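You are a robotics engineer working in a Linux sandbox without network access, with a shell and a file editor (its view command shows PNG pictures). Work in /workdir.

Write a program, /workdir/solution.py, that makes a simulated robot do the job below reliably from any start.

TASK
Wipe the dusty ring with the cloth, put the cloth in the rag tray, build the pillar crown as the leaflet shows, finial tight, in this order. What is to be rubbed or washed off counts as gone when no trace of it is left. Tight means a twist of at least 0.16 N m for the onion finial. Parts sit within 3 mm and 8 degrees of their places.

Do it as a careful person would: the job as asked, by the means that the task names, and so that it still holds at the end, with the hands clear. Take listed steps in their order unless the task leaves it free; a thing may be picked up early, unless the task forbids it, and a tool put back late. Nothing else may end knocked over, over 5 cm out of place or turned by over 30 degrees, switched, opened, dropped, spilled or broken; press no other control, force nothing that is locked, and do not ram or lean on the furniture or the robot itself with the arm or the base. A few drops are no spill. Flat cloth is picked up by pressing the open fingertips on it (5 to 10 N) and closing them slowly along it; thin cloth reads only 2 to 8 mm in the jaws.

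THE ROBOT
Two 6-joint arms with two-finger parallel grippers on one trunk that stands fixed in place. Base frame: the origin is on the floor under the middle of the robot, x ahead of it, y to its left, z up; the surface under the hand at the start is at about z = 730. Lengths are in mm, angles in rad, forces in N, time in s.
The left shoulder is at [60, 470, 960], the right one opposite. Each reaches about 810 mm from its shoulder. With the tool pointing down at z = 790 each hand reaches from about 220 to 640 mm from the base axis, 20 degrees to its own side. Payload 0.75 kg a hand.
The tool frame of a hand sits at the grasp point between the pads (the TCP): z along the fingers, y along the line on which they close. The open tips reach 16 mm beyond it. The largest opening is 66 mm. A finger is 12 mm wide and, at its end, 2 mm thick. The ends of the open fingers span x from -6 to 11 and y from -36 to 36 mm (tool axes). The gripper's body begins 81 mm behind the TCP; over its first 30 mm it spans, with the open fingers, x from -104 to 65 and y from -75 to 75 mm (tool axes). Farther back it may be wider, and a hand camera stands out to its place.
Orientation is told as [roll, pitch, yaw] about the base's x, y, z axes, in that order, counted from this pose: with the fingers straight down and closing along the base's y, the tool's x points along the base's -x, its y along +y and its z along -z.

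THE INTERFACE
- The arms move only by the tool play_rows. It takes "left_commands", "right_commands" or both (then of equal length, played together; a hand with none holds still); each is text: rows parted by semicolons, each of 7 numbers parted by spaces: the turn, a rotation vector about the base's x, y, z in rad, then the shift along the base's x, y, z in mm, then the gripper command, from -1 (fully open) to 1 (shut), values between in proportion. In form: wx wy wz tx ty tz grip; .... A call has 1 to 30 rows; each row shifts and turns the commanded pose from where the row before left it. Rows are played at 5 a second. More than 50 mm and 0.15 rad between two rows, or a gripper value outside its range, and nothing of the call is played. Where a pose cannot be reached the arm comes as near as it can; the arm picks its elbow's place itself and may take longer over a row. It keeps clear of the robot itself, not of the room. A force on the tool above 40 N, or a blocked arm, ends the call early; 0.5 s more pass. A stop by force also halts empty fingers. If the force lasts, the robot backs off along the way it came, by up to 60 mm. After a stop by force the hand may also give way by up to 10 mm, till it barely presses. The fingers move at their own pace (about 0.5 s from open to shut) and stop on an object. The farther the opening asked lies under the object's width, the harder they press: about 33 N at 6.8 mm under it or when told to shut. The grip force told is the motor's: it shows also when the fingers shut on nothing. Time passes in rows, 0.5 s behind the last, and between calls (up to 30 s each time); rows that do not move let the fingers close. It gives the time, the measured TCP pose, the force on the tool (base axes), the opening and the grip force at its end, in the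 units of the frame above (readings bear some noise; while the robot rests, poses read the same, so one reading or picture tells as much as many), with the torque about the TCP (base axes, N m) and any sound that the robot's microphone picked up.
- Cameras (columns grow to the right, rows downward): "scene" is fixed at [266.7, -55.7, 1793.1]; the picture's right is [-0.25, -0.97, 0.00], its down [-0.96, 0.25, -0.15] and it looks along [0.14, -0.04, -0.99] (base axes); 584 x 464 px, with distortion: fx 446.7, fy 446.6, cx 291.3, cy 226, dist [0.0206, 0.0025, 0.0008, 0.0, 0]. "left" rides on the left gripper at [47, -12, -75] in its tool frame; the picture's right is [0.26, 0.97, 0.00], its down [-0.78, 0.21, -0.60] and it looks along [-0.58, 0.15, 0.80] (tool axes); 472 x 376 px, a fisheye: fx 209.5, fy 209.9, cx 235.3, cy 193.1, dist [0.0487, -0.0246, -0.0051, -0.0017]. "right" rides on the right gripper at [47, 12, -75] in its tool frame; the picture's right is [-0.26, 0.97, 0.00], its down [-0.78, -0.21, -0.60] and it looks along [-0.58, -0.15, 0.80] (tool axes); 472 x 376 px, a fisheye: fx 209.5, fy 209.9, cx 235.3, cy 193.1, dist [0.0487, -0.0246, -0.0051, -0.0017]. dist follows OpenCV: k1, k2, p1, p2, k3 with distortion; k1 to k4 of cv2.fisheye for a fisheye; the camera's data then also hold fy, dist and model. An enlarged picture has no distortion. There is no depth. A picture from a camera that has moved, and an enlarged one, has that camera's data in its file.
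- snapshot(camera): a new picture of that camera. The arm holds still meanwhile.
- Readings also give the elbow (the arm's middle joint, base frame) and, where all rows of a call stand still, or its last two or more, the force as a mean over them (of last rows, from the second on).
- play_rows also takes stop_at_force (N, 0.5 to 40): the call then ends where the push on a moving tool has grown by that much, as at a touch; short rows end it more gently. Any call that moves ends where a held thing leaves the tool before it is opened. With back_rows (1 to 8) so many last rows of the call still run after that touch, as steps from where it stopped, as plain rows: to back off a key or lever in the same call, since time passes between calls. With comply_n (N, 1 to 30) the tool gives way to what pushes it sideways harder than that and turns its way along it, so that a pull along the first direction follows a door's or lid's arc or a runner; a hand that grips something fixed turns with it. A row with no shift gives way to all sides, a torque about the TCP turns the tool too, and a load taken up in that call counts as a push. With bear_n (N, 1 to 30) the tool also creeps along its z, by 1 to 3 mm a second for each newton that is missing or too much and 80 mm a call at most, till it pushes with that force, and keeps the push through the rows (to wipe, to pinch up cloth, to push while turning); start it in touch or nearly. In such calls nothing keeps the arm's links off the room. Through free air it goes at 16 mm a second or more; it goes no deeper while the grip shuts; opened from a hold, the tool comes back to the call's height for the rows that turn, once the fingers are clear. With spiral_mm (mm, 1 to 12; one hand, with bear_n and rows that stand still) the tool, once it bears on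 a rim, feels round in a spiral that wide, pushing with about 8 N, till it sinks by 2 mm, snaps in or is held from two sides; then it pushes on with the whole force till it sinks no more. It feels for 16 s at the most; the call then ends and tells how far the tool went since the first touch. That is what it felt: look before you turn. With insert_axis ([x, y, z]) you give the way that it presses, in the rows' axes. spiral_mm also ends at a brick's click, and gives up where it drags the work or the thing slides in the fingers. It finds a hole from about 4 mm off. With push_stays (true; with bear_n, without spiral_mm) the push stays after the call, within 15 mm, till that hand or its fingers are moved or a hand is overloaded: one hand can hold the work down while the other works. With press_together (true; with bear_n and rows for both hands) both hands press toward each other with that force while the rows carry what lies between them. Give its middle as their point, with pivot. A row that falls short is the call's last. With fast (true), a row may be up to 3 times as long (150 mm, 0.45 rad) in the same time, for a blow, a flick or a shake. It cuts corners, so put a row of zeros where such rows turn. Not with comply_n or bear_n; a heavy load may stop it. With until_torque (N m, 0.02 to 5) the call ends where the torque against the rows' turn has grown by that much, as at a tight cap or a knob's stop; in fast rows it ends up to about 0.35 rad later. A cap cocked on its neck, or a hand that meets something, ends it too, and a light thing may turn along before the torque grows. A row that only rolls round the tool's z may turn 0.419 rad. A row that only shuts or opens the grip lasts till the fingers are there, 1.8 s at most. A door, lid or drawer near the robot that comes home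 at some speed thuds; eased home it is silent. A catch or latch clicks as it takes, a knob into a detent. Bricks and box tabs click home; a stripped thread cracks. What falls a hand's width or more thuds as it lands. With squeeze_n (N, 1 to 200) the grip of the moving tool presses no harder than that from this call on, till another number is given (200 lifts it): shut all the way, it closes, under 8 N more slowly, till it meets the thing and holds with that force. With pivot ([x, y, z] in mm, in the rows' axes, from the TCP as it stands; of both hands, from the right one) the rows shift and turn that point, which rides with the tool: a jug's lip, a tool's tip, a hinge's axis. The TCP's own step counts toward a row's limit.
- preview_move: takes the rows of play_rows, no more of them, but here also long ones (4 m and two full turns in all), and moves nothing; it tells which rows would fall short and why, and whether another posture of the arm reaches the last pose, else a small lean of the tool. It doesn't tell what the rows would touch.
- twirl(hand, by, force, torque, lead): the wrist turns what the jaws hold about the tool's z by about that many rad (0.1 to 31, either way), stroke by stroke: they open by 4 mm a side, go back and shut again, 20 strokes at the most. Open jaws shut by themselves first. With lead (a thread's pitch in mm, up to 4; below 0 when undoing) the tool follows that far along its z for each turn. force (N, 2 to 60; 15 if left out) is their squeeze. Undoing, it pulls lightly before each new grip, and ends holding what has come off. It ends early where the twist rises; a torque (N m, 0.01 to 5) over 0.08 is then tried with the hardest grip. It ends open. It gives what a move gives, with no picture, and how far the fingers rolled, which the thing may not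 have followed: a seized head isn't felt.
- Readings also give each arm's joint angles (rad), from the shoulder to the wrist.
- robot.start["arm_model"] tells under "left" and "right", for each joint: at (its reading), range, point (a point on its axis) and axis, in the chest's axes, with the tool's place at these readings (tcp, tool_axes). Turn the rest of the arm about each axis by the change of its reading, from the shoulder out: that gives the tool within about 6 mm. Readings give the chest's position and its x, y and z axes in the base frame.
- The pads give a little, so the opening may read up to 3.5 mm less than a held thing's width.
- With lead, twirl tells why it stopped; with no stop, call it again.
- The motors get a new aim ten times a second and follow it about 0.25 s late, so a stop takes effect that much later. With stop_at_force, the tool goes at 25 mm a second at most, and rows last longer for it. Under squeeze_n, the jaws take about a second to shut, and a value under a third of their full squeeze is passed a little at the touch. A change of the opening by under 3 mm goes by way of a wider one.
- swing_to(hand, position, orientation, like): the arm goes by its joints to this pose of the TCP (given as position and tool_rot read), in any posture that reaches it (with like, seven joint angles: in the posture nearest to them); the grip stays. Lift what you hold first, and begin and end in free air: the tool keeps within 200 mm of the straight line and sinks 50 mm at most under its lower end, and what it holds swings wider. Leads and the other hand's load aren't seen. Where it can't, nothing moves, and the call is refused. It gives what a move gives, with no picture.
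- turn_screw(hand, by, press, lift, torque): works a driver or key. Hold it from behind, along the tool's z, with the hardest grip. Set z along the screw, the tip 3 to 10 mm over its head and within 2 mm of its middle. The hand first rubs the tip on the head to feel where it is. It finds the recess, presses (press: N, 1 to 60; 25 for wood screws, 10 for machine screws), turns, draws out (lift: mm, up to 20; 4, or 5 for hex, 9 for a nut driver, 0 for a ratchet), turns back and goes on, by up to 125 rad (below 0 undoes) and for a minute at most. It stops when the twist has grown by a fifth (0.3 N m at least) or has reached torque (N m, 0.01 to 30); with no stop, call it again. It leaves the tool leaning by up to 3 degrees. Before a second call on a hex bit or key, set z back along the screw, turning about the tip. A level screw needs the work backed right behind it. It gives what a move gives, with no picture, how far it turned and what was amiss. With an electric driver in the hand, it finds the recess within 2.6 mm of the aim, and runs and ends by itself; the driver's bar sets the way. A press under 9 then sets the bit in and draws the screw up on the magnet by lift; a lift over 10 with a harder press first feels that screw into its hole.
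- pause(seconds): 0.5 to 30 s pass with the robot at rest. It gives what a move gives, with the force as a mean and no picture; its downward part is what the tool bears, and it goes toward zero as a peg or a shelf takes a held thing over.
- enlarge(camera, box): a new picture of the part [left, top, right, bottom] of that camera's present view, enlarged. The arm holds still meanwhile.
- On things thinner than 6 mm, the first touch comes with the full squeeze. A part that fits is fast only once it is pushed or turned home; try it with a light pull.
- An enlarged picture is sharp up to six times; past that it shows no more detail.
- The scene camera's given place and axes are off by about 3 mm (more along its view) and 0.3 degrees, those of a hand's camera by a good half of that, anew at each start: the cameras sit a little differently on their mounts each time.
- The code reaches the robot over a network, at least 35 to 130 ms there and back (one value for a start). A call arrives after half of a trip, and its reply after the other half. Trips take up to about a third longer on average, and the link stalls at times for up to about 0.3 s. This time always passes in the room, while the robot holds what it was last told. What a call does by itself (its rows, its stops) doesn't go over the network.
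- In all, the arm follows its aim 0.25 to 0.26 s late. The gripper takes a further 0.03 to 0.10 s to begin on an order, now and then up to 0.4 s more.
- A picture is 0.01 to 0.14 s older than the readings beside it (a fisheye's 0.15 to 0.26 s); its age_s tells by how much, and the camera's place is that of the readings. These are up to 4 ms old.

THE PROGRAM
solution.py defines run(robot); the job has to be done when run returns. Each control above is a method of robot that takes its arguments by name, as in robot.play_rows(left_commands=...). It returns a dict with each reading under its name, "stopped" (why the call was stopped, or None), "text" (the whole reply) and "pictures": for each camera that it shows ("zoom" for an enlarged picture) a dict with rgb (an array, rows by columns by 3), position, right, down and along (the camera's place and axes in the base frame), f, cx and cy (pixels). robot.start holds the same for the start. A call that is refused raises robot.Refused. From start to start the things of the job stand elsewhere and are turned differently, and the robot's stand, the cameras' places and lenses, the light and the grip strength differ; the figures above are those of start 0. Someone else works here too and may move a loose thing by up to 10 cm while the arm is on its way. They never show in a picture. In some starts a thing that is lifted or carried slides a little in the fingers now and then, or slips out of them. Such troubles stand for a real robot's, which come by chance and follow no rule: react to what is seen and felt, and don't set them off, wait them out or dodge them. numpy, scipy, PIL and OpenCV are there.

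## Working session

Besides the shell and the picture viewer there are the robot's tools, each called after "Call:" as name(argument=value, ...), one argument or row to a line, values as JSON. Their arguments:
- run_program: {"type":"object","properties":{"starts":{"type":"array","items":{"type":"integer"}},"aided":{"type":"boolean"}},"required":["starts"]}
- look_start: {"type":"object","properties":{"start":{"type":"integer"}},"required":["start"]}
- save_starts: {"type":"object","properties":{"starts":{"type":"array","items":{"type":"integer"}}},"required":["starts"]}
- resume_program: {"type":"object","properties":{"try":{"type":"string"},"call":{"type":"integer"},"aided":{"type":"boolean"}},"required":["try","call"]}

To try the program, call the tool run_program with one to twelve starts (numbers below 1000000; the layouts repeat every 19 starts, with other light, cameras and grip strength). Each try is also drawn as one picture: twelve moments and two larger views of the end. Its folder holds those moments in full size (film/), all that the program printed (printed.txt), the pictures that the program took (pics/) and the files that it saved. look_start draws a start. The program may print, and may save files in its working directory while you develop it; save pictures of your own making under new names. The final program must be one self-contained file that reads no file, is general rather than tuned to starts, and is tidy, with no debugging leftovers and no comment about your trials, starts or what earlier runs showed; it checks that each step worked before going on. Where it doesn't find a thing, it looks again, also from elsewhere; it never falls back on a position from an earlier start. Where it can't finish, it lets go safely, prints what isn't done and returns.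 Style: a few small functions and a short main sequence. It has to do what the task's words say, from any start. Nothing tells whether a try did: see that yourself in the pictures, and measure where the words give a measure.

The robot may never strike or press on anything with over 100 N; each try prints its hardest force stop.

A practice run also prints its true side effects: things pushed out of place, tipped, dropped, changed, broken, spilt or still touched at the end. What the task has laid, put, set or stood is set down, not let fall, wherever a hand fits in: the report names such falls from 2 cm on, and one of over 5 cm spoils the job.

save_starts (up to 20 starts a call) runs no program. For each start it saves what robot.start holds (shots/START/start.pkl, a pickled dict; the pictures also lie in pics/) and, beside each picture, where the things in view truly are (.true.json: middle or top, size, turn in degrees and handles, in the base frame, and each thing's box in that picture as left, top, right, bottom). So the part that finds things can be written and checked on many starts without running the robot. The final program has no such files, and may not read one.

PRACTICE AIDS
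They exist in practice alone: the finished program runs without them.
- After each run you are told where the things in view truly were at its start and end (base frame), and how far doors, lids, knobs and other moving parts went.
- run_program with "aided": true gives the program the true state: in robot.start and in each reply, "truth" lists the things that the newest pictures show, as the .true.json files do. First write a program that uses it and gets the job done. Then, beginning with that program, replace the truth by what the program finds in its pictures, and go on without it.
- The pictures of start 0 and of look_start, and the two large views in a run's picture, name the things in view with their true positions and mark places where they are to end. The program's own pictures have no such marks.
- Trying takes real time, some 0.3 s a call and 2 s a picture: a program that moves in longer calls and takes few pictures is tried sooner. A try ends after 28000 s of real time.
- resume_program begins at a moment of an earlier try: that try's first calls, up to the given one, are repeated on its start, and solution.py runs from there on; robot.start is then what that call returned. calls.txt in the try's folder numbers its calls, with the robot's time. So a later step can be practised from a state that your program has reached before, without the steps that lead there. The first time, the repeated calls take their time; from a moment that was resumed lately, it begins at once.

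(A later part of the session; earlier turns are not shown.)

View /tmp/m0.png

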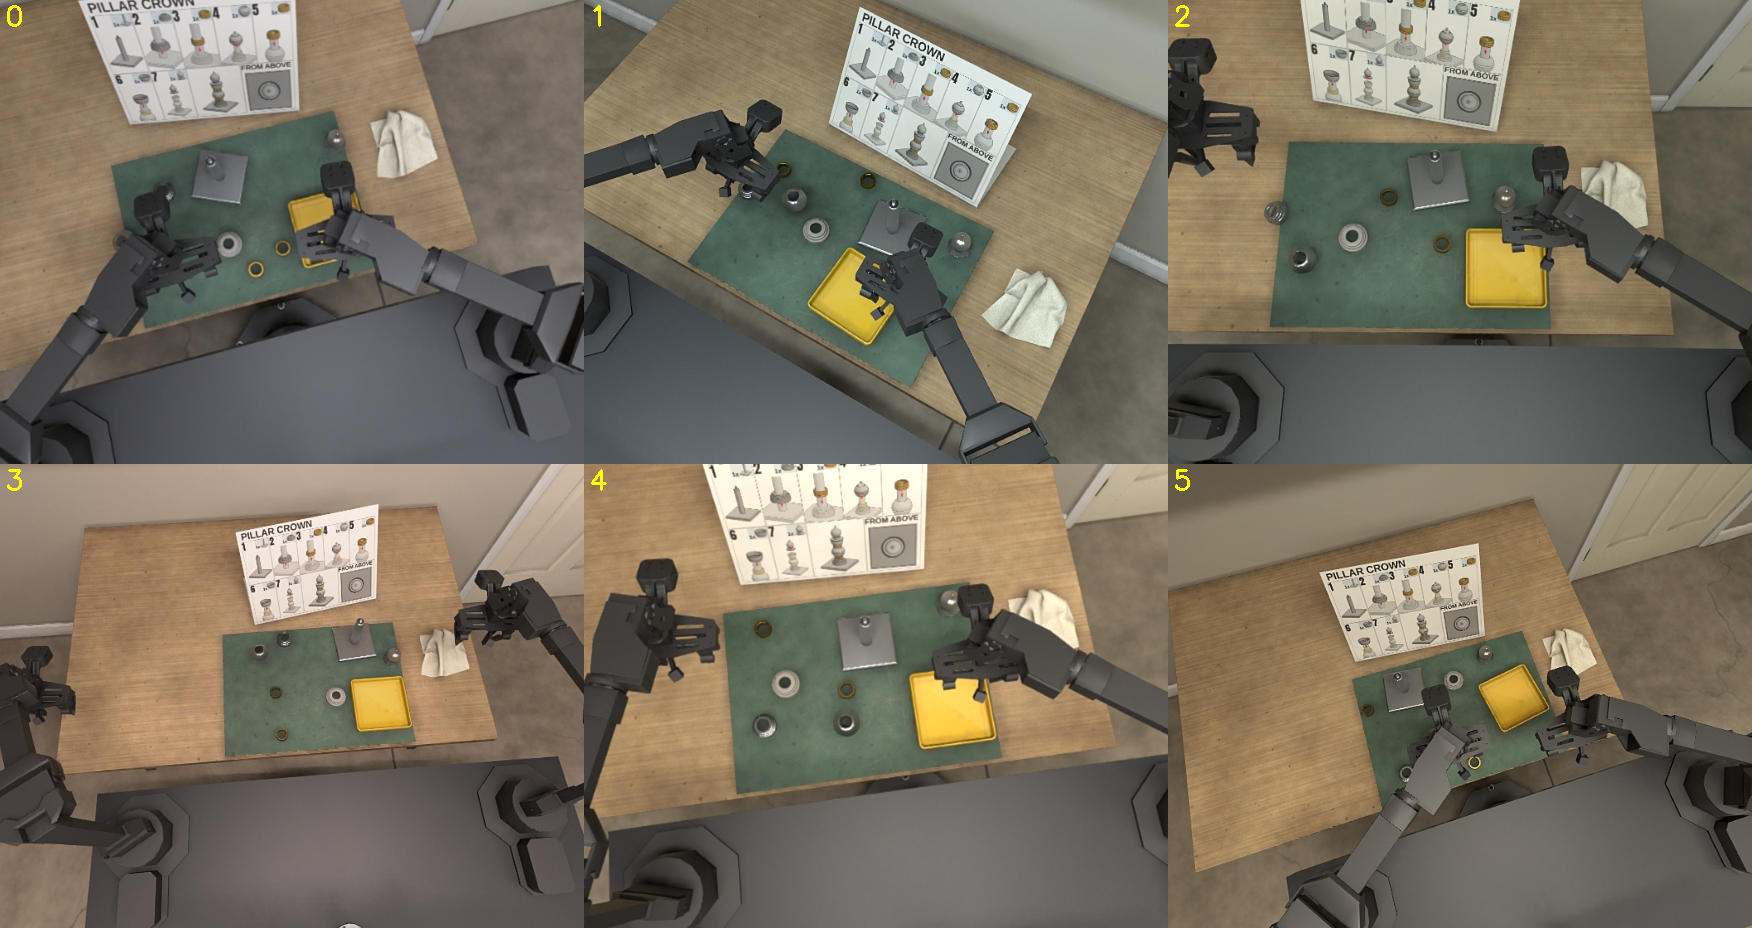

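View /tmp/leaf.png

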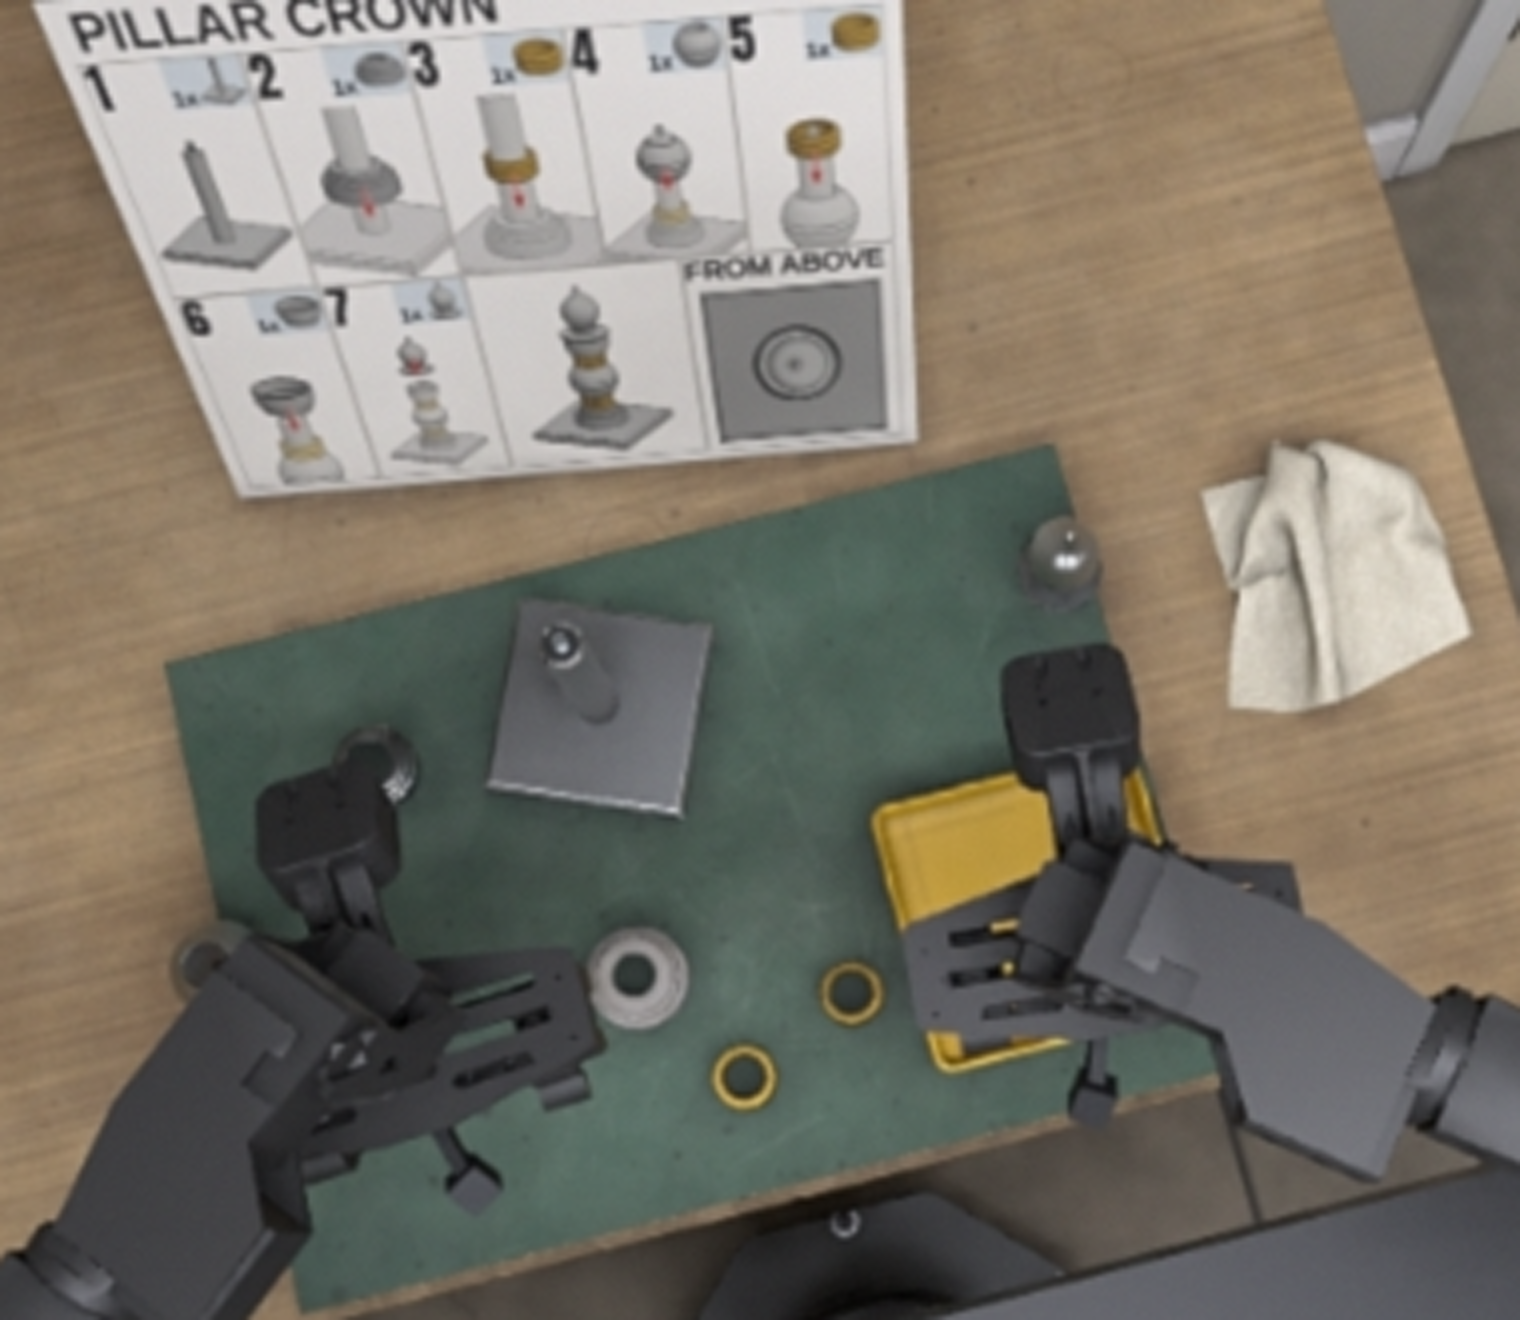

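View /tmp/m6.png

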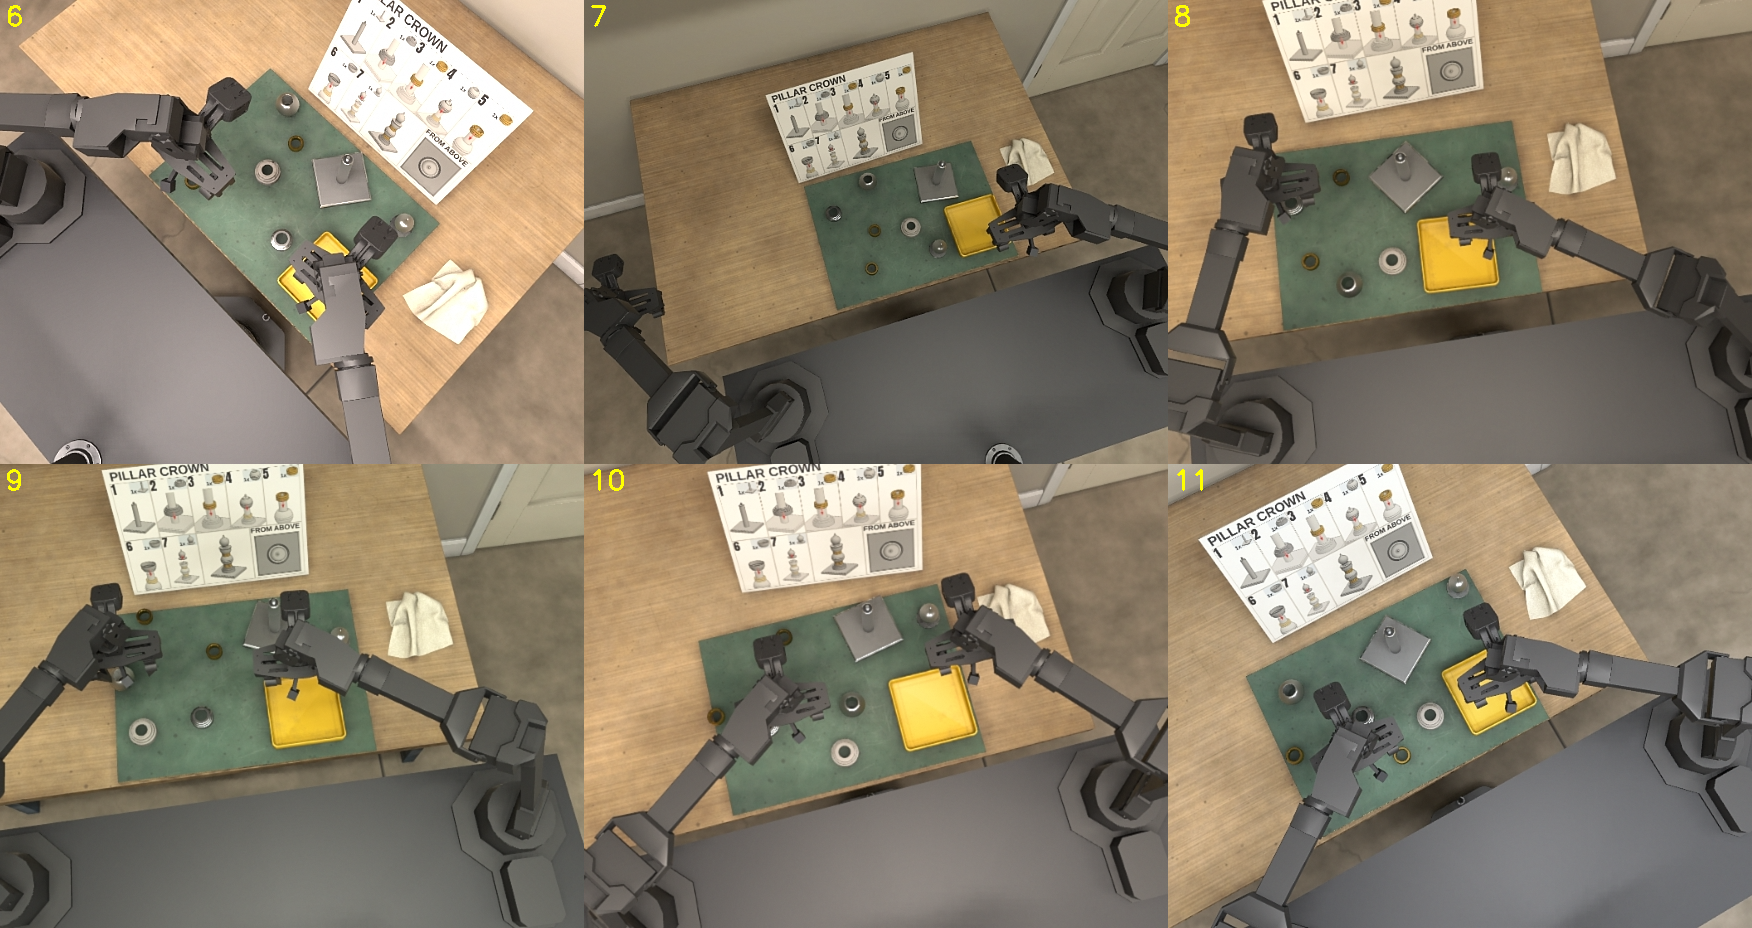

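View /tmp/m12.png

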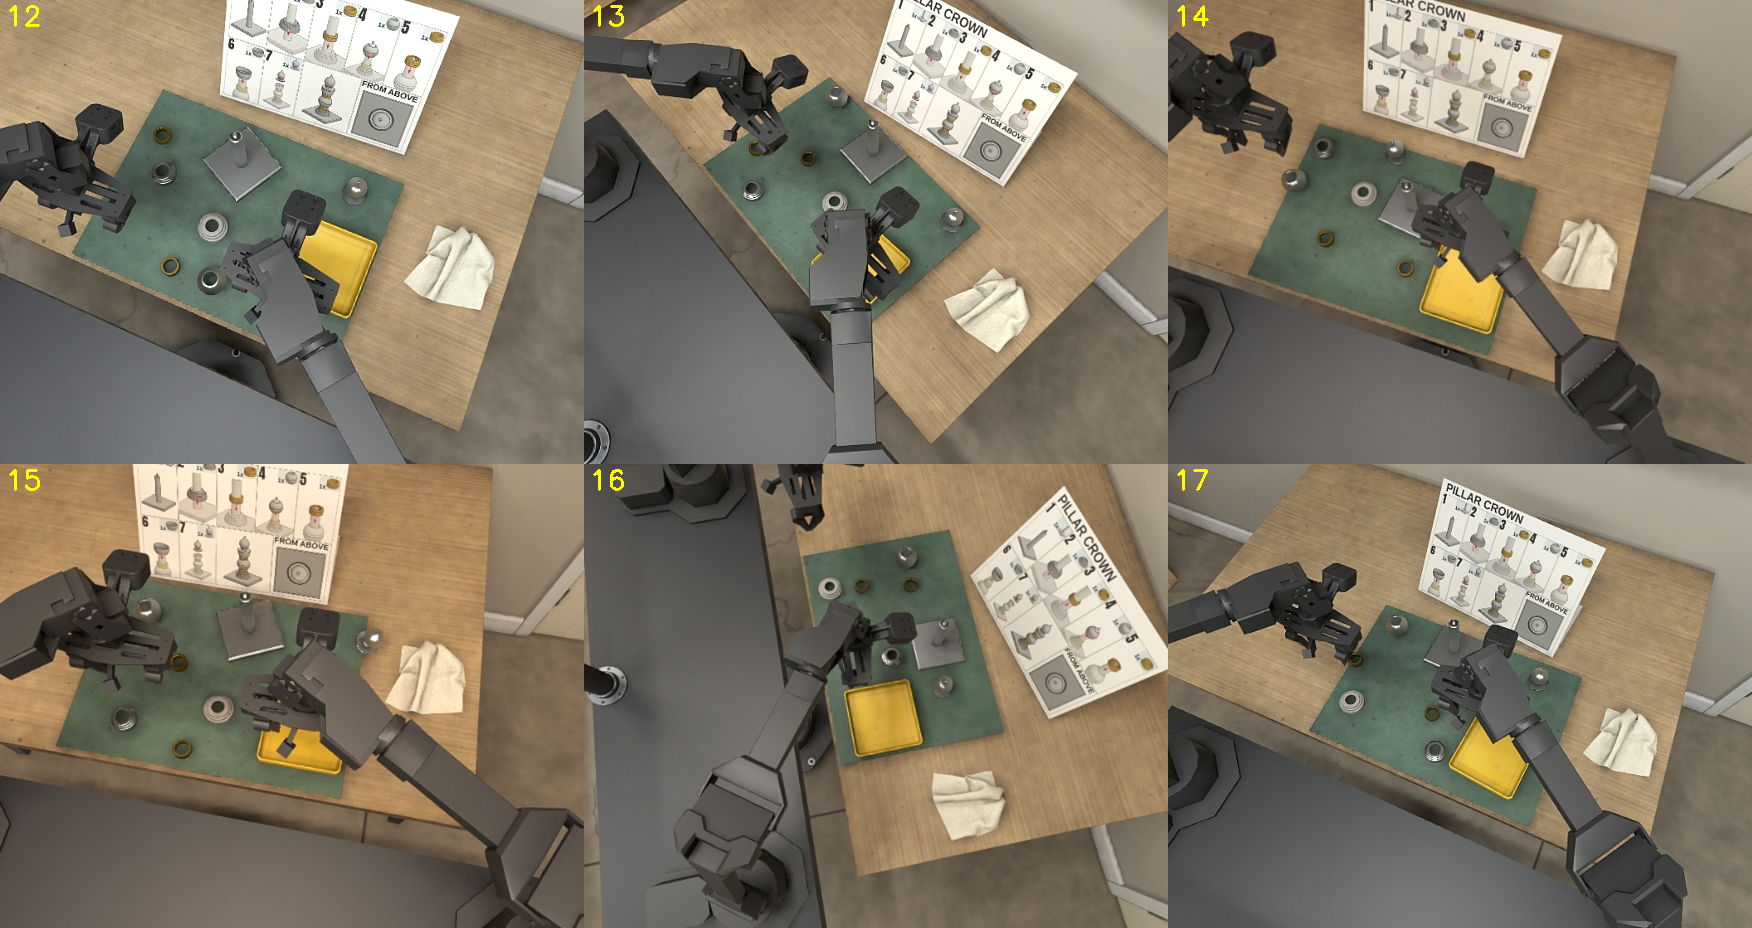

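```bash
cd /workdir; cat > /tmp/a.py <<'E'
import pickle, json, numpy as np, cv2
for s in range(19):
    d=pickle.load(open(f'shots/{s}/start.pkl','rb'))
    p=d['pictures']['scene']
    print(s,p['position'],p['along'],p['f'],'|',d['left_position'],d['left_tool_rot'],d['right_position'],d['right_tool_rot'],d['chest position'], d['arm_model']['left']['point'][1])
E
python3 /tmp/a.py
cat > solution.py <<'E'
import numpy as np
def proj(p,X):
    d=np.array(X)-p['position']
    return p['cx']+p['f']*(d@p['right'])/(d@p['along']), p['cy']+p['f']*(d@p['down'])/(d@p['along'])
def run(robot):
    print([m for m in dir(robot) if not m.startswith('__')])
    s=robot.start
    p=s['pictures']['scene']
    r=robot.enlarge(camera='scene',box=[130,0,235,135]); print(r['text'], {k:v for k,v in r['pictures']['zoom'].items() if k!='rgb'}, r['pictures']['zoom']['rgb'].shape)
    r=robot.enlarge(camera='scene',box=[225,0,345,135])
    for t in s['truth']:
        if 'centre' in t and t['name'] not in ('green job board','rag tray'):
            u,v=proj(p,t['centre'])
            w=48
            r=robot.enlarge(camera='scene',box=[int(u-w),int(v-w*0.8),int(u+w),int(v+w*0.8)])
            print(t['name'],r['pictures']['zoom']['rgb'].shape,r['t'])
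E
```

```text
0 [ 266.7  -55.7 1793.1] [ 0.1422 -0.0371 -0.9891] 446.7 | [338.6, 103.5, 1017.2] [0.009, 0.007, 0.0] [315.5, -161.0, 1032.6] [-0.009, 0.007, 0.002] [0.1, 0.1, 960.0] [60.0, 470.0, 0.0]
1 [  23.5 -237.2 2048.5] [ 0.3637  0.2072 -0.9082] 629.8 | [385.1, 247.9, 1030.9] [0.007, 0.009, 0.0] [339.6, -98.4, 972.3] [-0.011, 0.007, 0.003] [0.0, -0.1, 959.9] [60.0, 470.0, 0.0]
2 [ 147.    66.1 1774.9] [ 0.2622  0.0025 -0.965 ] 510.2 | [430.8, 404.3, 1087.4] [0.0, 0.01, 0.0] [344.6, -79.8, 972.4] [-0.009, 0.005, 0.0] [-0.2, 0.0, 960.1] [60.0, 470.0, 0.0]
3 [  36.7  115.2 1881.3] [ 0.3434 -0.0281 -0.9388] 392.6 | [369.0, 657.1, 958.6] [-0.019, 0.033, 0.002] [449.3, -361.6, 1017.2] [-0.005, 0.011, 0.001] [0.1, 0.1, 960.1] [60.0, 470.0, 0.0]
4 [ 190.2   98.7 1772.8] [ 0.2007 -0.0268 -0.9793] 486.8 | [436.0, 380.5, 1005.5] [0.003, 0.009, -0.002] [345.4, -76.9, 970.0] [-0.012, 0.005, 0.0] [-0.1, 0.0, 960.0] [60.0, 470.0, 0.0]
5 [ 237.   151.5 1801.5] [ 0.2601 -0.0818 -0.9621] 358.5 | [321.8, 147.9, 1050.0] [0.009, 0.007, 0.0] [275.8, -89.6, 1063.5] [-0.008, 0.005, 0.0] [-0.1, -0.0, 959.7] [60.0, 470.0, 0.0]
6 [ 243.6 -113.8 1787.7] [ 0.1575  0.1585 -0.9747] 467.1 | [313.2, 166.4, 1091.1] [0.011, 0.007, 0.0] [334.4, -115.8, 1020.0] [-0.012, 0.009, 0.0] [-0.1, 0.1, 960.0] [60.0, 470.0, 0.0]
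7 [ 115.6  215.2 1936.1] [ 0.2852 -0.0864 -0.9546] 411.7 | [350.3, 686.3, 989.9] [-0.023, 0.028, 0.0] [260.5, -128.2, 1099.3] [-0.009, 0.005, 0.0] [0.0, 0.1, 960.1] [60.0, 470.0, 0.0]
8 [ 109.8   80.8 2104.2] [ 0.2253 -0.035  -0.9737] 629.8 | [440.6, 332.7, 1047.6] [0.005, 0.01, 0.0] [353.2, -17.4, 970.5] [-0.012, 0.008, 0.003] [0.0, 0.1, 959.9] [60.0, 470.0, 0.0]
9 [ -61.5  -24.5 2078.6] [ 0.3385 -0.0493 -0.9397] 629.8 | [393.3, 205.8, 1018.0] [0.009, 0.009, -0.002] [336.8, -108.2, 1034.1] [-0.009, 0.008, 0.002] [0.0, 0.1, 960.0] [60.0, 470.0, 0.0]
10 [ 1.1010e+02 -1.5000e+00  2.1174e+03] [ 0.2032 -0.0512 -0.9778] 629.8 | [338.5, 103.9, 1012.7] [0.01, 0.009, 0.0] [354.0, -222.7, 1036.2] [-0.003, 0.009, 0.004] [0.0, 0.1, 960.0] [60.0, 470.0, 0.0]
11 [ 148.4   39.1 2128.4] [ 0.1839 -0.1007 -0.9778] 629.8 | [329.8, 128.8, 1015.5] [0.01, 0.009, 0.0] [323.3, -144.9, 1050.7] [-0.009, 0.007, 0.0] [-0.1, -0.0, 960.0] [60.0, 470.0, 0.0]
12 [ 224.3 -200.8 1768.2] [ 0.259   0.1119 -0.9594] 527.6 | [322.5, 145.9, 1026.9] [0.011, 0.007, -0.002] [324.6, -141.7, 1016.4] [-0.009, 0.007, 0.0] [0.1, 0.1, 959.9] [60.0, 470.0, 0.0]
13 [ 239.8 -270.7 1719.8] [ 0.226   0.2564 -0.9398] 448.6 | [368.8, 197.2, 999.1] [0.009, 0.008, 0.0] [334.5, -115.2, 1018.0] [-0.009, 0.007, 0.002] [0.1, 0.0, 960.0] [60.0, 470.0, 0.0]
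14 [ 156.6  -71.8 1758.1] [ 0.2831  0.093  -0.9546] 461.2 | [397.2, 338.1, 1090.7] [0.002, 0.009, -0.002] [353.5, -1.4, 970.2] [-0.014, 0.009, 0.002] [0.2, -0.1, 960.1] [60.0, 470.0, 0.0]
15 [  44.3 -113.9 1756.8] [ 0.3787  0.0695 -0.9229] 539.3 | [314.2, 164.0, 1078.6] [0.009, 0.009, 0.0] [274.6, -93.2, 1076.8] [-0.01, 0.005, 0.003] [-0.1, 0.0, 960.1] [60.0, 470.0, 0.0]
16 [ 332.3 -327.9 1744.9] [ 0.0445  0.2163 -0.9753] 418.7 | [311.0, 170.7, 1083.5] [0.008, 0.005, 0.0] [341.3, -93.5, 970.5] [-0.011, 0.007, 0.002] [0.1, 0.2, 959.9] [60.0, 470.0, 0.0]
17 [  82.7 -131.1 1746.3] [ 0.3817  0.1664 -0.9092] 442.0 | [362.2, 256.2, 1018.7] [0.007, 0.007, 0.0] [350.4, -52.0, 1031.9] [-0.012, 0.007, 0.0] [0.0, 0.2, 960.0] [60.0, 470.0, 0.0]
18 [ 126.1 -328.7 2079.1] [ 0.2288  0.2972 -0.927 ] 629.8 | [343.1, 239.8, 1094.9] [0.005, 0.009, 0.0] [289.3, -19.0, 1048.5] [-0.012, 0.005, 0.003] [0.0, 0.1, 959.9] [60.0, 470.0, 0.0]
```

Call:
run_program(
  starts=[2],
  aided=true,
)

```text
start 2: the program crashed; ended at 0 s after 3 calls; force stops 0; side effects: none; picture: runs/002_start2/film.png
truly, at the start (base frame, mm): cloth middle [502.0, -261.0, 741.0]; dusty ring middle [395.0, 283.0, 754.0], turned 12.0 degrees; rag tray top [333.0, -30.0, 746.0], turned -90.0 degrees; pillar plate middle [525.0, 112.0, 816.0], turned 100.0 degrees; brass band middle [383.0, 99.0, 750.0], turned 84.0 degrees; ribbed globe middle [345.0, 380.0, 764.0], turned 90.0 degrees; brass band middle [484.0, 214.0, 750.0], turned -87.0 degrees; bright ring middle [448.0, 449.0, 751.0], turned 141.0 degrees; onion finial middle [481.0, -30.0, 775.0], turned 111.0 degrees; rag tray middle [333.0, -30.0, 754.0], turned -90.0 degrees; green job board middle [413.0, 160.0, 736.0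], turned -90.0 degrees
truly, at the end (base frame, mm): cloth middle [502.0, -261.0, 741.0]; dusty ring middle [395.0, 283.0, 754.0], turned 12.0 degrees; rag tray top [333.0, -30.0, 746.0], turned -90.0 degrees; pillar plate middle [525.0, 112.0, 816.0], turned 100.0 degrees; brass band middle [383.0, 99.0, 750.0], turned 84.0 degrees; ribbed globe middle [345.0, 380.0, 764.0], turned 90.0 degrees; brass band middle [484.0, 214.0, 750.0], turned -87.0 degrees; bright ring middle [448.0, 449.0, 751.0], turned 141.0 degrees; onion finial middle [481.0, -30.0, 775.0], turned 111.0 degrees; rag tray middle [333.0, -30.0, 754.0], turned -90.0 degrees; green job board middle [413.0, 160.0, 736.0], turned -90.0 degrees
['Refused', '_answer', '_n', 'start']
3.44 times; it has an f, cx and cy of its own {'position': array([ 147. ,   66.1, 1774.9]), 'right': array([ 0.0094, -1.    ,  0.    ]), 'down': array([-0.965 , -0.0091, -0.2622]), 'along': array([ 0.2622,  0.0025, -0.965 ]), 'f': 1753.5, 'cx': 664.9, 'cy': 774.3, 'age_s': 0.116} (462, 584, 3)
Traceback (most recent call last):
  File "solution.py", line 16, in run
    print(t['name'],r['pictures']['zoom']['rgb'].shape,r['t'])
                                                       ~^^^^^
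KeyError: 't'
```

```bash
cd /workdir; sed -i "s/,r\['t'\])/)/; s/130,0,235,135/130,0,240,90/; s/225,0,345,135/235,0,355,95/" solution.py; cat >> solution.py <<'E'
    robot.enlarge(camera='scene',box=[130,50,230,130])
    robot.enlarge(camera='scene',box=[220,50,330,135])
E
```

```text
(no output)
```

Call:
run_program(
  starts=[2],
  aided=true,
)

```text
start 2: the program ran to its end; ended at 1 s after 12 calls; force stops 0; side effects: none; picture: runs/003_start2/film.png
truly, at the start (base frame, mm): cloth middle [502.0, -261.0, 741.0]; dusty ring middle [395.0, 283.0, 754.0], turned 12.0 degrees; rag tray top [333.0, -30.0, 746.0], turned -90.0 degrees; pillar plate middle [525.0, 112.0, 816.0], turned 100.0 degrees; brass band middle [383.0, 99.0, 750.0], turned 84.0 degrees; ribbed globe middle [345.0, 380.0, 764.0], turned 90.0 degrees; brass band middle [484.0, 214.0, 750.0], turned -87.0 degrees; bright ring middle [448.0, 449.0, 751.0], turned 141.0 degrees; onion finial middle [481.0, -30.0, 775.0], turned 111.0 degrees; rag tray middle [333.0, -30.0, 754.0], turned -90.0 degrees; green job board middle [413.0, 160.0, 736.0], turned -90.0 degrees
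truly, at the end (base frame, mm): cloth middle [502.0, -261.0, 741.0]; dusty ring middle [395.0, 283.0, 754.0], turned 12.0 degrees; rag tray top [333.0, -30.0, 746.0], turned -90.0 degrees; pillar plate middle [525.0, 112.0, 816.0], turned 100.0 degrees; brass band middle [383.0, 99.0, 750.0], turned 84.0 degrees; ribbed globe middle [345.0, 380.0, 764.0], turned 90.0 degrees; brass band middle [484.0, 214.0, 750.0], turned -87.0 degrees; bright ring middle [448.0, 449.0, 751.0], turned 141.0 degrees; onion finial middle [481.0, -30.0, 775.0], turned 111.0 degrees; rag tray middle [333.0, -30.0, 754.0], turned -90.0 degrees; green job board middle [413.0, 160.0, 736.0], turned -90.0 degrees
['Refused', '_answer', '_n', 'start']
5.15 times; it has an f, cx and cy of its own {'position': array([ 147. ,   66.1, 1774.9]), 'right': array([ 0.0094, -1.    ,  0.    ]), 'down': array([-0.965 , -0.0091, -0.2622]), 'along': array([ 0.2622,  0.0025, -0.965 ]), 'f': 2629.4, 'cx': 837.8, 'cy': 1161.2, 'age_s': 0.106} (462, 584, 3)
cloth (462, 584, 3)
dusty ring (462, 584, 3)
pillar plate (462, 584, 3)
brass band (462, 584, 3)
ribbed globe (462, 584, 3)
brass band (462, 584, 3)
bright ring (462, 584, 3)
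onion finial (462, 584, 3)
```

```bash
cd /workdir; ls -R runs/003_start2 | head -70; cat runs/003_start2/calls.txt; cat > dev/sheet.py <<'E'
import sys, cv2, numpy as np
# usage: sheet.py out cols scale files...
out,cols,sc=sys.argv[1],int(sys.argv[2]),float(sys.argv[3])
ims=[]
for f in sys.argv[4:]:
    im=cv2.imread(f)
    im=cv2.resize(im,None,fx=sc,fy=sc,interpolation=cv2.INTER_AREA if sc<1 else cv2.INTER_CUBIC)
    cv2.putText(im,f.split('/')[-1][:-4],(3,14),0,0.5,(0,255,255),1)
    ims.append(im)
H=max(i.shape[0] for i in ims);W=max(i.shape[1] for i in ims)
rows=(len(ims)+cols-1)//cols
S=np.zeros((rows*H,cols*W,3),np.uint8)
for k,i in enumerate(ims): S[k//cols*H:k//cols*H+i.shape[0],k%cols*W:k%cols*W+i.shape[1]]=i
cv2.imwrite(out,S)
E
python3 dev/sheet.py /tmp/s.png 3 1 runs/003_start2/pics/*zoom*.png
```

```text
runs/003_start2:
calls.txt
film
film.png
pics
printed.txt
solution.py

runs/003_start2/film:
00_0s.png
01_0s.png
02_0s.png
03_0s.png
04_0s.png
05_0s.png
06_1s.png
07_1s.png
08_1s.png
09_1s.png
10_1s.png
11_1s.png

runs/003_start2/pics:
000_left.json
000_left.png
000_right.json
000_right.png
000_scene.json
000_scene.png
001_zoom.json
001_zoom.png
002_zoom.json
002_zoom.png
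003_zoom.json
003_zoom.png
004_zoom.json
004_zoom.png
005_zoom.json
005_zoom.png
006_zoom.json
006_zoom.png
007_zoom.json
007_zoom.png
008_zoom.json
008_zoom.png
009_zoom.json
009_zoom.png
010_zoom.json
010_zoom.png
011_zoom.json
011_zoom.png
012_zoom.json
012_zoom.png
1 0.1 s enlarge
2 0.1 s enlarge
3 0.2 s enlarge
4 0.3 s enlarge
5 0.3 s enlarge
6 0.4 s enlarge
7 0.5 s enlarge
8 0.5 s enlarge
9 0.6 s enlarge
10 0.6 s enlarge
11 0.7 s enlarge
12 0.8 s enlarge
```

View /tmp/s.png

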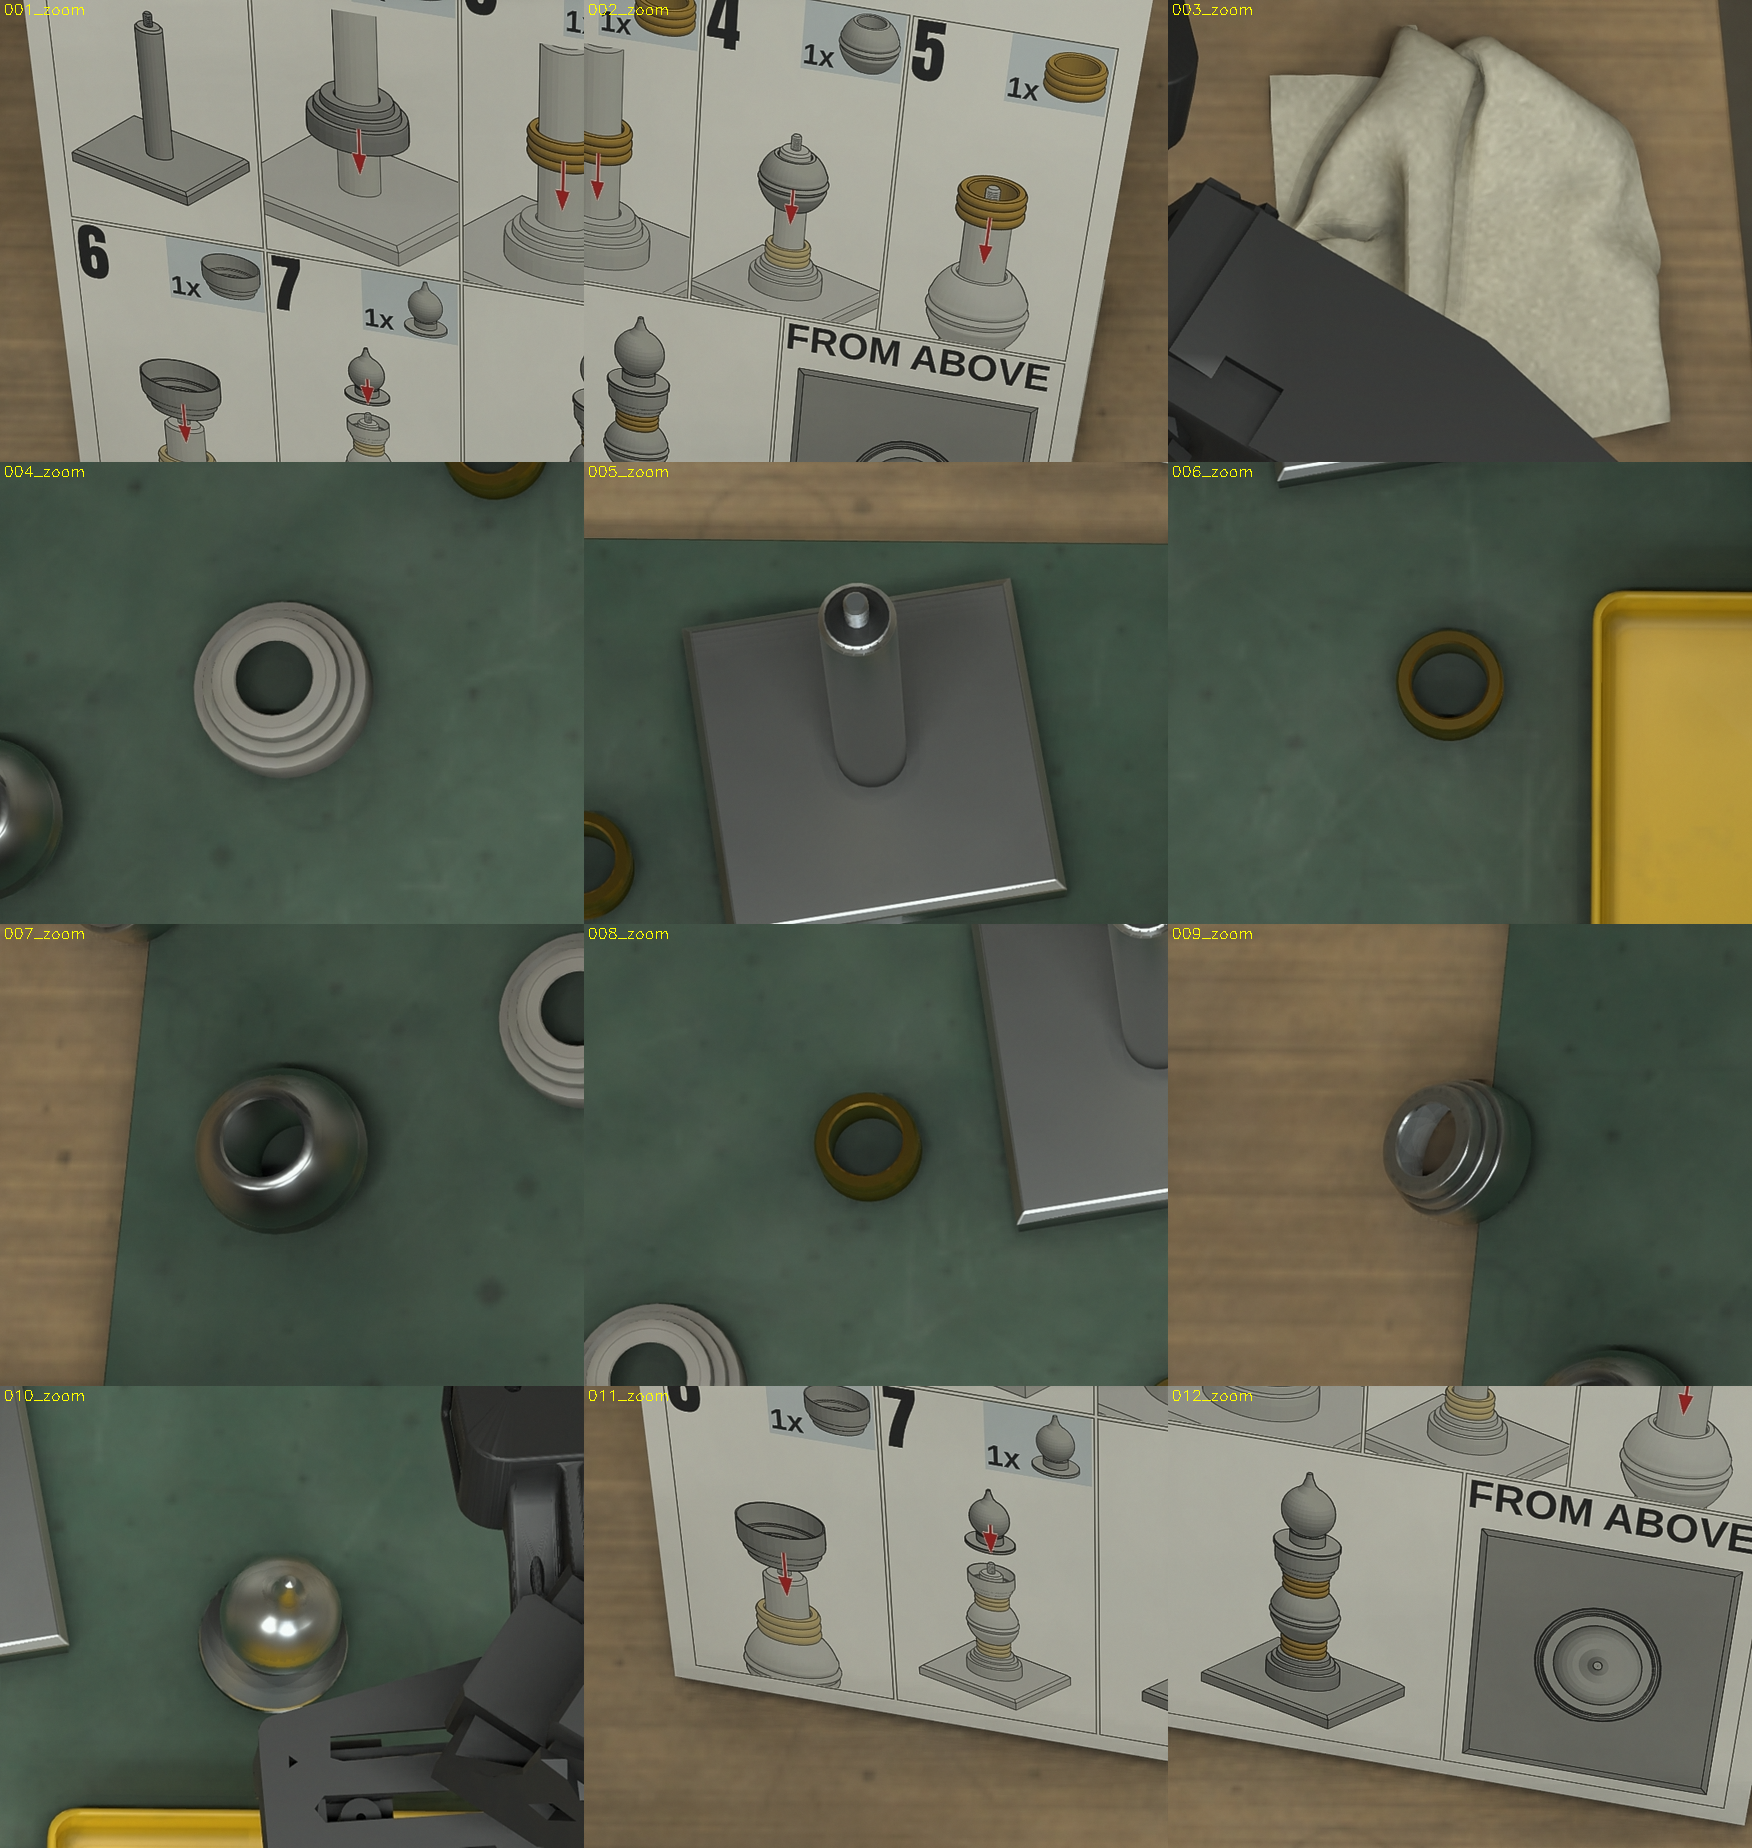

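View /workdir/runs/003_start2/film.png

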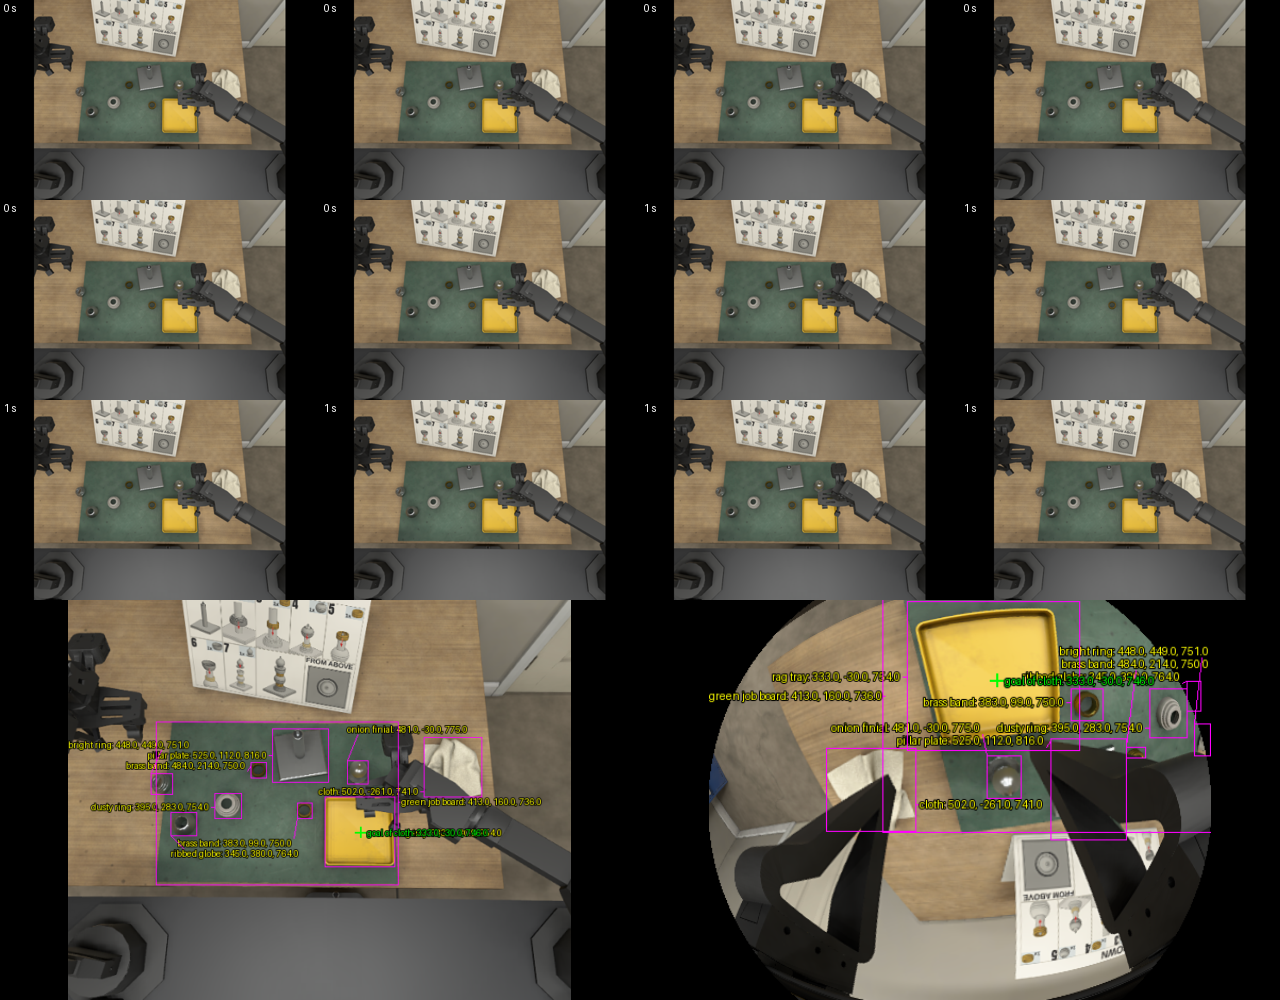

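```bash
cd /workdir; cat > dev/lib0.py <<'E'
import numpy as np, cv2, pickle
from scipy.spatial.transform import Rotation as Rot
np.set_printoptions(precision=2, suppress=True, linewidth=160)
R0 = np.diag([-1., 1., -1.])
SH = {'left': np.array([60., 470, 960]), 'right': np.array([60., -470, 960])}
def rot_of(rpy): return Rot.from_euler('xyz', rpy).as_matrix() @ R0
def rv(v): return Rot.from_rotvec(v).as_matrix()
def tool(az, tilt, roll=0.):
    "fingers lean by tilt (deg) toward azimuth az (deg)"
    return rv([0,0,np.radians(az)]) @ rv([0,-np.radians(tilt),0]) @ R0 @ rv([0,0,np.radians(roll)])
def azim(side,p): return np.degrees(np.arctan2(p[1]-SH[side][1],p[0]-SH[side][0]))
class Arm:
    def __init__(s, robot, side):
        s.robot, s.side = robot, side
        s.read(robot.start); s.cp, s.cR = s.p.copy(), s.R.copy(); s.grip = -1. if s.w>60 else 1.
    def read(s, r):
        s.r=r; s.p = np.array(r[s.side+'_position']); s.R = rot_of(r[s.side+'_tool_rot']); s.w = r[s.side+'_width']; s.f=np.array(r[s.side+'_wrist_force']); s.q=np.array(r[s.side+'_joint angles'])
    def play(s, rows, **k):
        txt = ';'.join(' '.join('%.4f' % v for v in r) for r in rows)
        r = s.robot.play_rows(**{s.side+'_commands': txt}, **k); s.read(r)
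        if r['stopped']: print('STOP', r['stopped'])
        return r
    def go(s, p, R=None, grip=None, step=35., **k):
        R = s.cR if R is None else R
        if grip is not None: s.grip = grip
        d = np.array(p, float)-s.cp; w = Rot.from_matrix(R @ s.cR.T).as_rotvec()
        n = int(max(1, np.ceil(np.linalg.norm(d)/step), np.ceil(np.linalg.norm(w)/0.13)))
        while n>0 :
            m=min(n,30)
            r = s.play([[*(w/n), *(d/n), s.grip]]*m, **k)
            w=w*(1-m/n); d=d*(1-m/n); n-=m
        s.cp, s.cR = np.array(p, float), R
        return r
    def err(s): return s.p-s.cp, np.degrees(Rot.from_matrix(s.R@s.cR.T).as_rotvec())
def things(r,name): return [np.array(t['centre']) for t in r['truth'] if t['name']==name and 'centre' in t]
E
cat > dev/run.sh <<'E'
#!/bin/bash
cat "$@" > /workdir/solution.py
E
chmod +x dev/run.sh
cat > dev/e1.py <<'E'
def run(robot):
    L=Arm(robot,'left'); Rr=Arm(robot,'right')
    ring=things(robot.start,'dusty ring')[0]; pl=things(robot.start,'pillar plate')[0]
    r=L.go([ring[0],ring[1],900],tool(azim('left',ring),0)); print(r['text'],list(r.keys()),list(r.get('pictures',{}).keys()),L.err())
    r=L.go(L.cp); print(L.err())
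    r=L.go(L.cp); print(L.err())
    robot.snapshot(camera='left')
    r=L.go([ring[0],ring[1],810]); print(L.err(),L.f)
    r=robot.snapshot(camera='left'); print(r['text'],list(r.keys()))
    r=robot.enlarge(camera='left',box=[160,60,320,200]); print(r['text'],{k:v for k,v in r['pictures']['zoom'].items() if k!='rgb'})
    r=robot.enlarge(camera='left',box=[0,0,472,376]); print(r['text'],{k:v for k,v in r['pictures']['zoom'].items() if k!='rgb'})
    r=L.go([ring[0]-30,ring[1]+20,800],tool(azim('left',ring),40)); print(L.err(),L.f)
    robot.snapshot(camera='left')
    r=robot.enlarge(camera='left',box=[160,100,320,240]); print(r['text'])
    robot.snapshot(camera='scene')
    L.go([400,200,1000]); L.go([400,60,1000],tool(-90,90)); print(L.err(),L.f,L.q)
    Rr.go([340,-100,1000]);Rr.go([360,-60,1000],tool(90,80)); print(Rr.err(),Rr.f,Rr.q)
    robot.snapshot(camera='scene'); robot.snapshot(camera='right'); robot.snapshot(camera='left')
    L.go([400,60,1000],tool(-90,90,90)); print(L.err(),L.f,L.q)
    r=robot.snapshot(camera='scene'); robot.snapshot(camera='right')
    robot.enlarge(camera='scene',box=[130,130,380,330])
E
dev/run.sh dev/lib0.py dev/e1.py
```

```text
(no output)
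```

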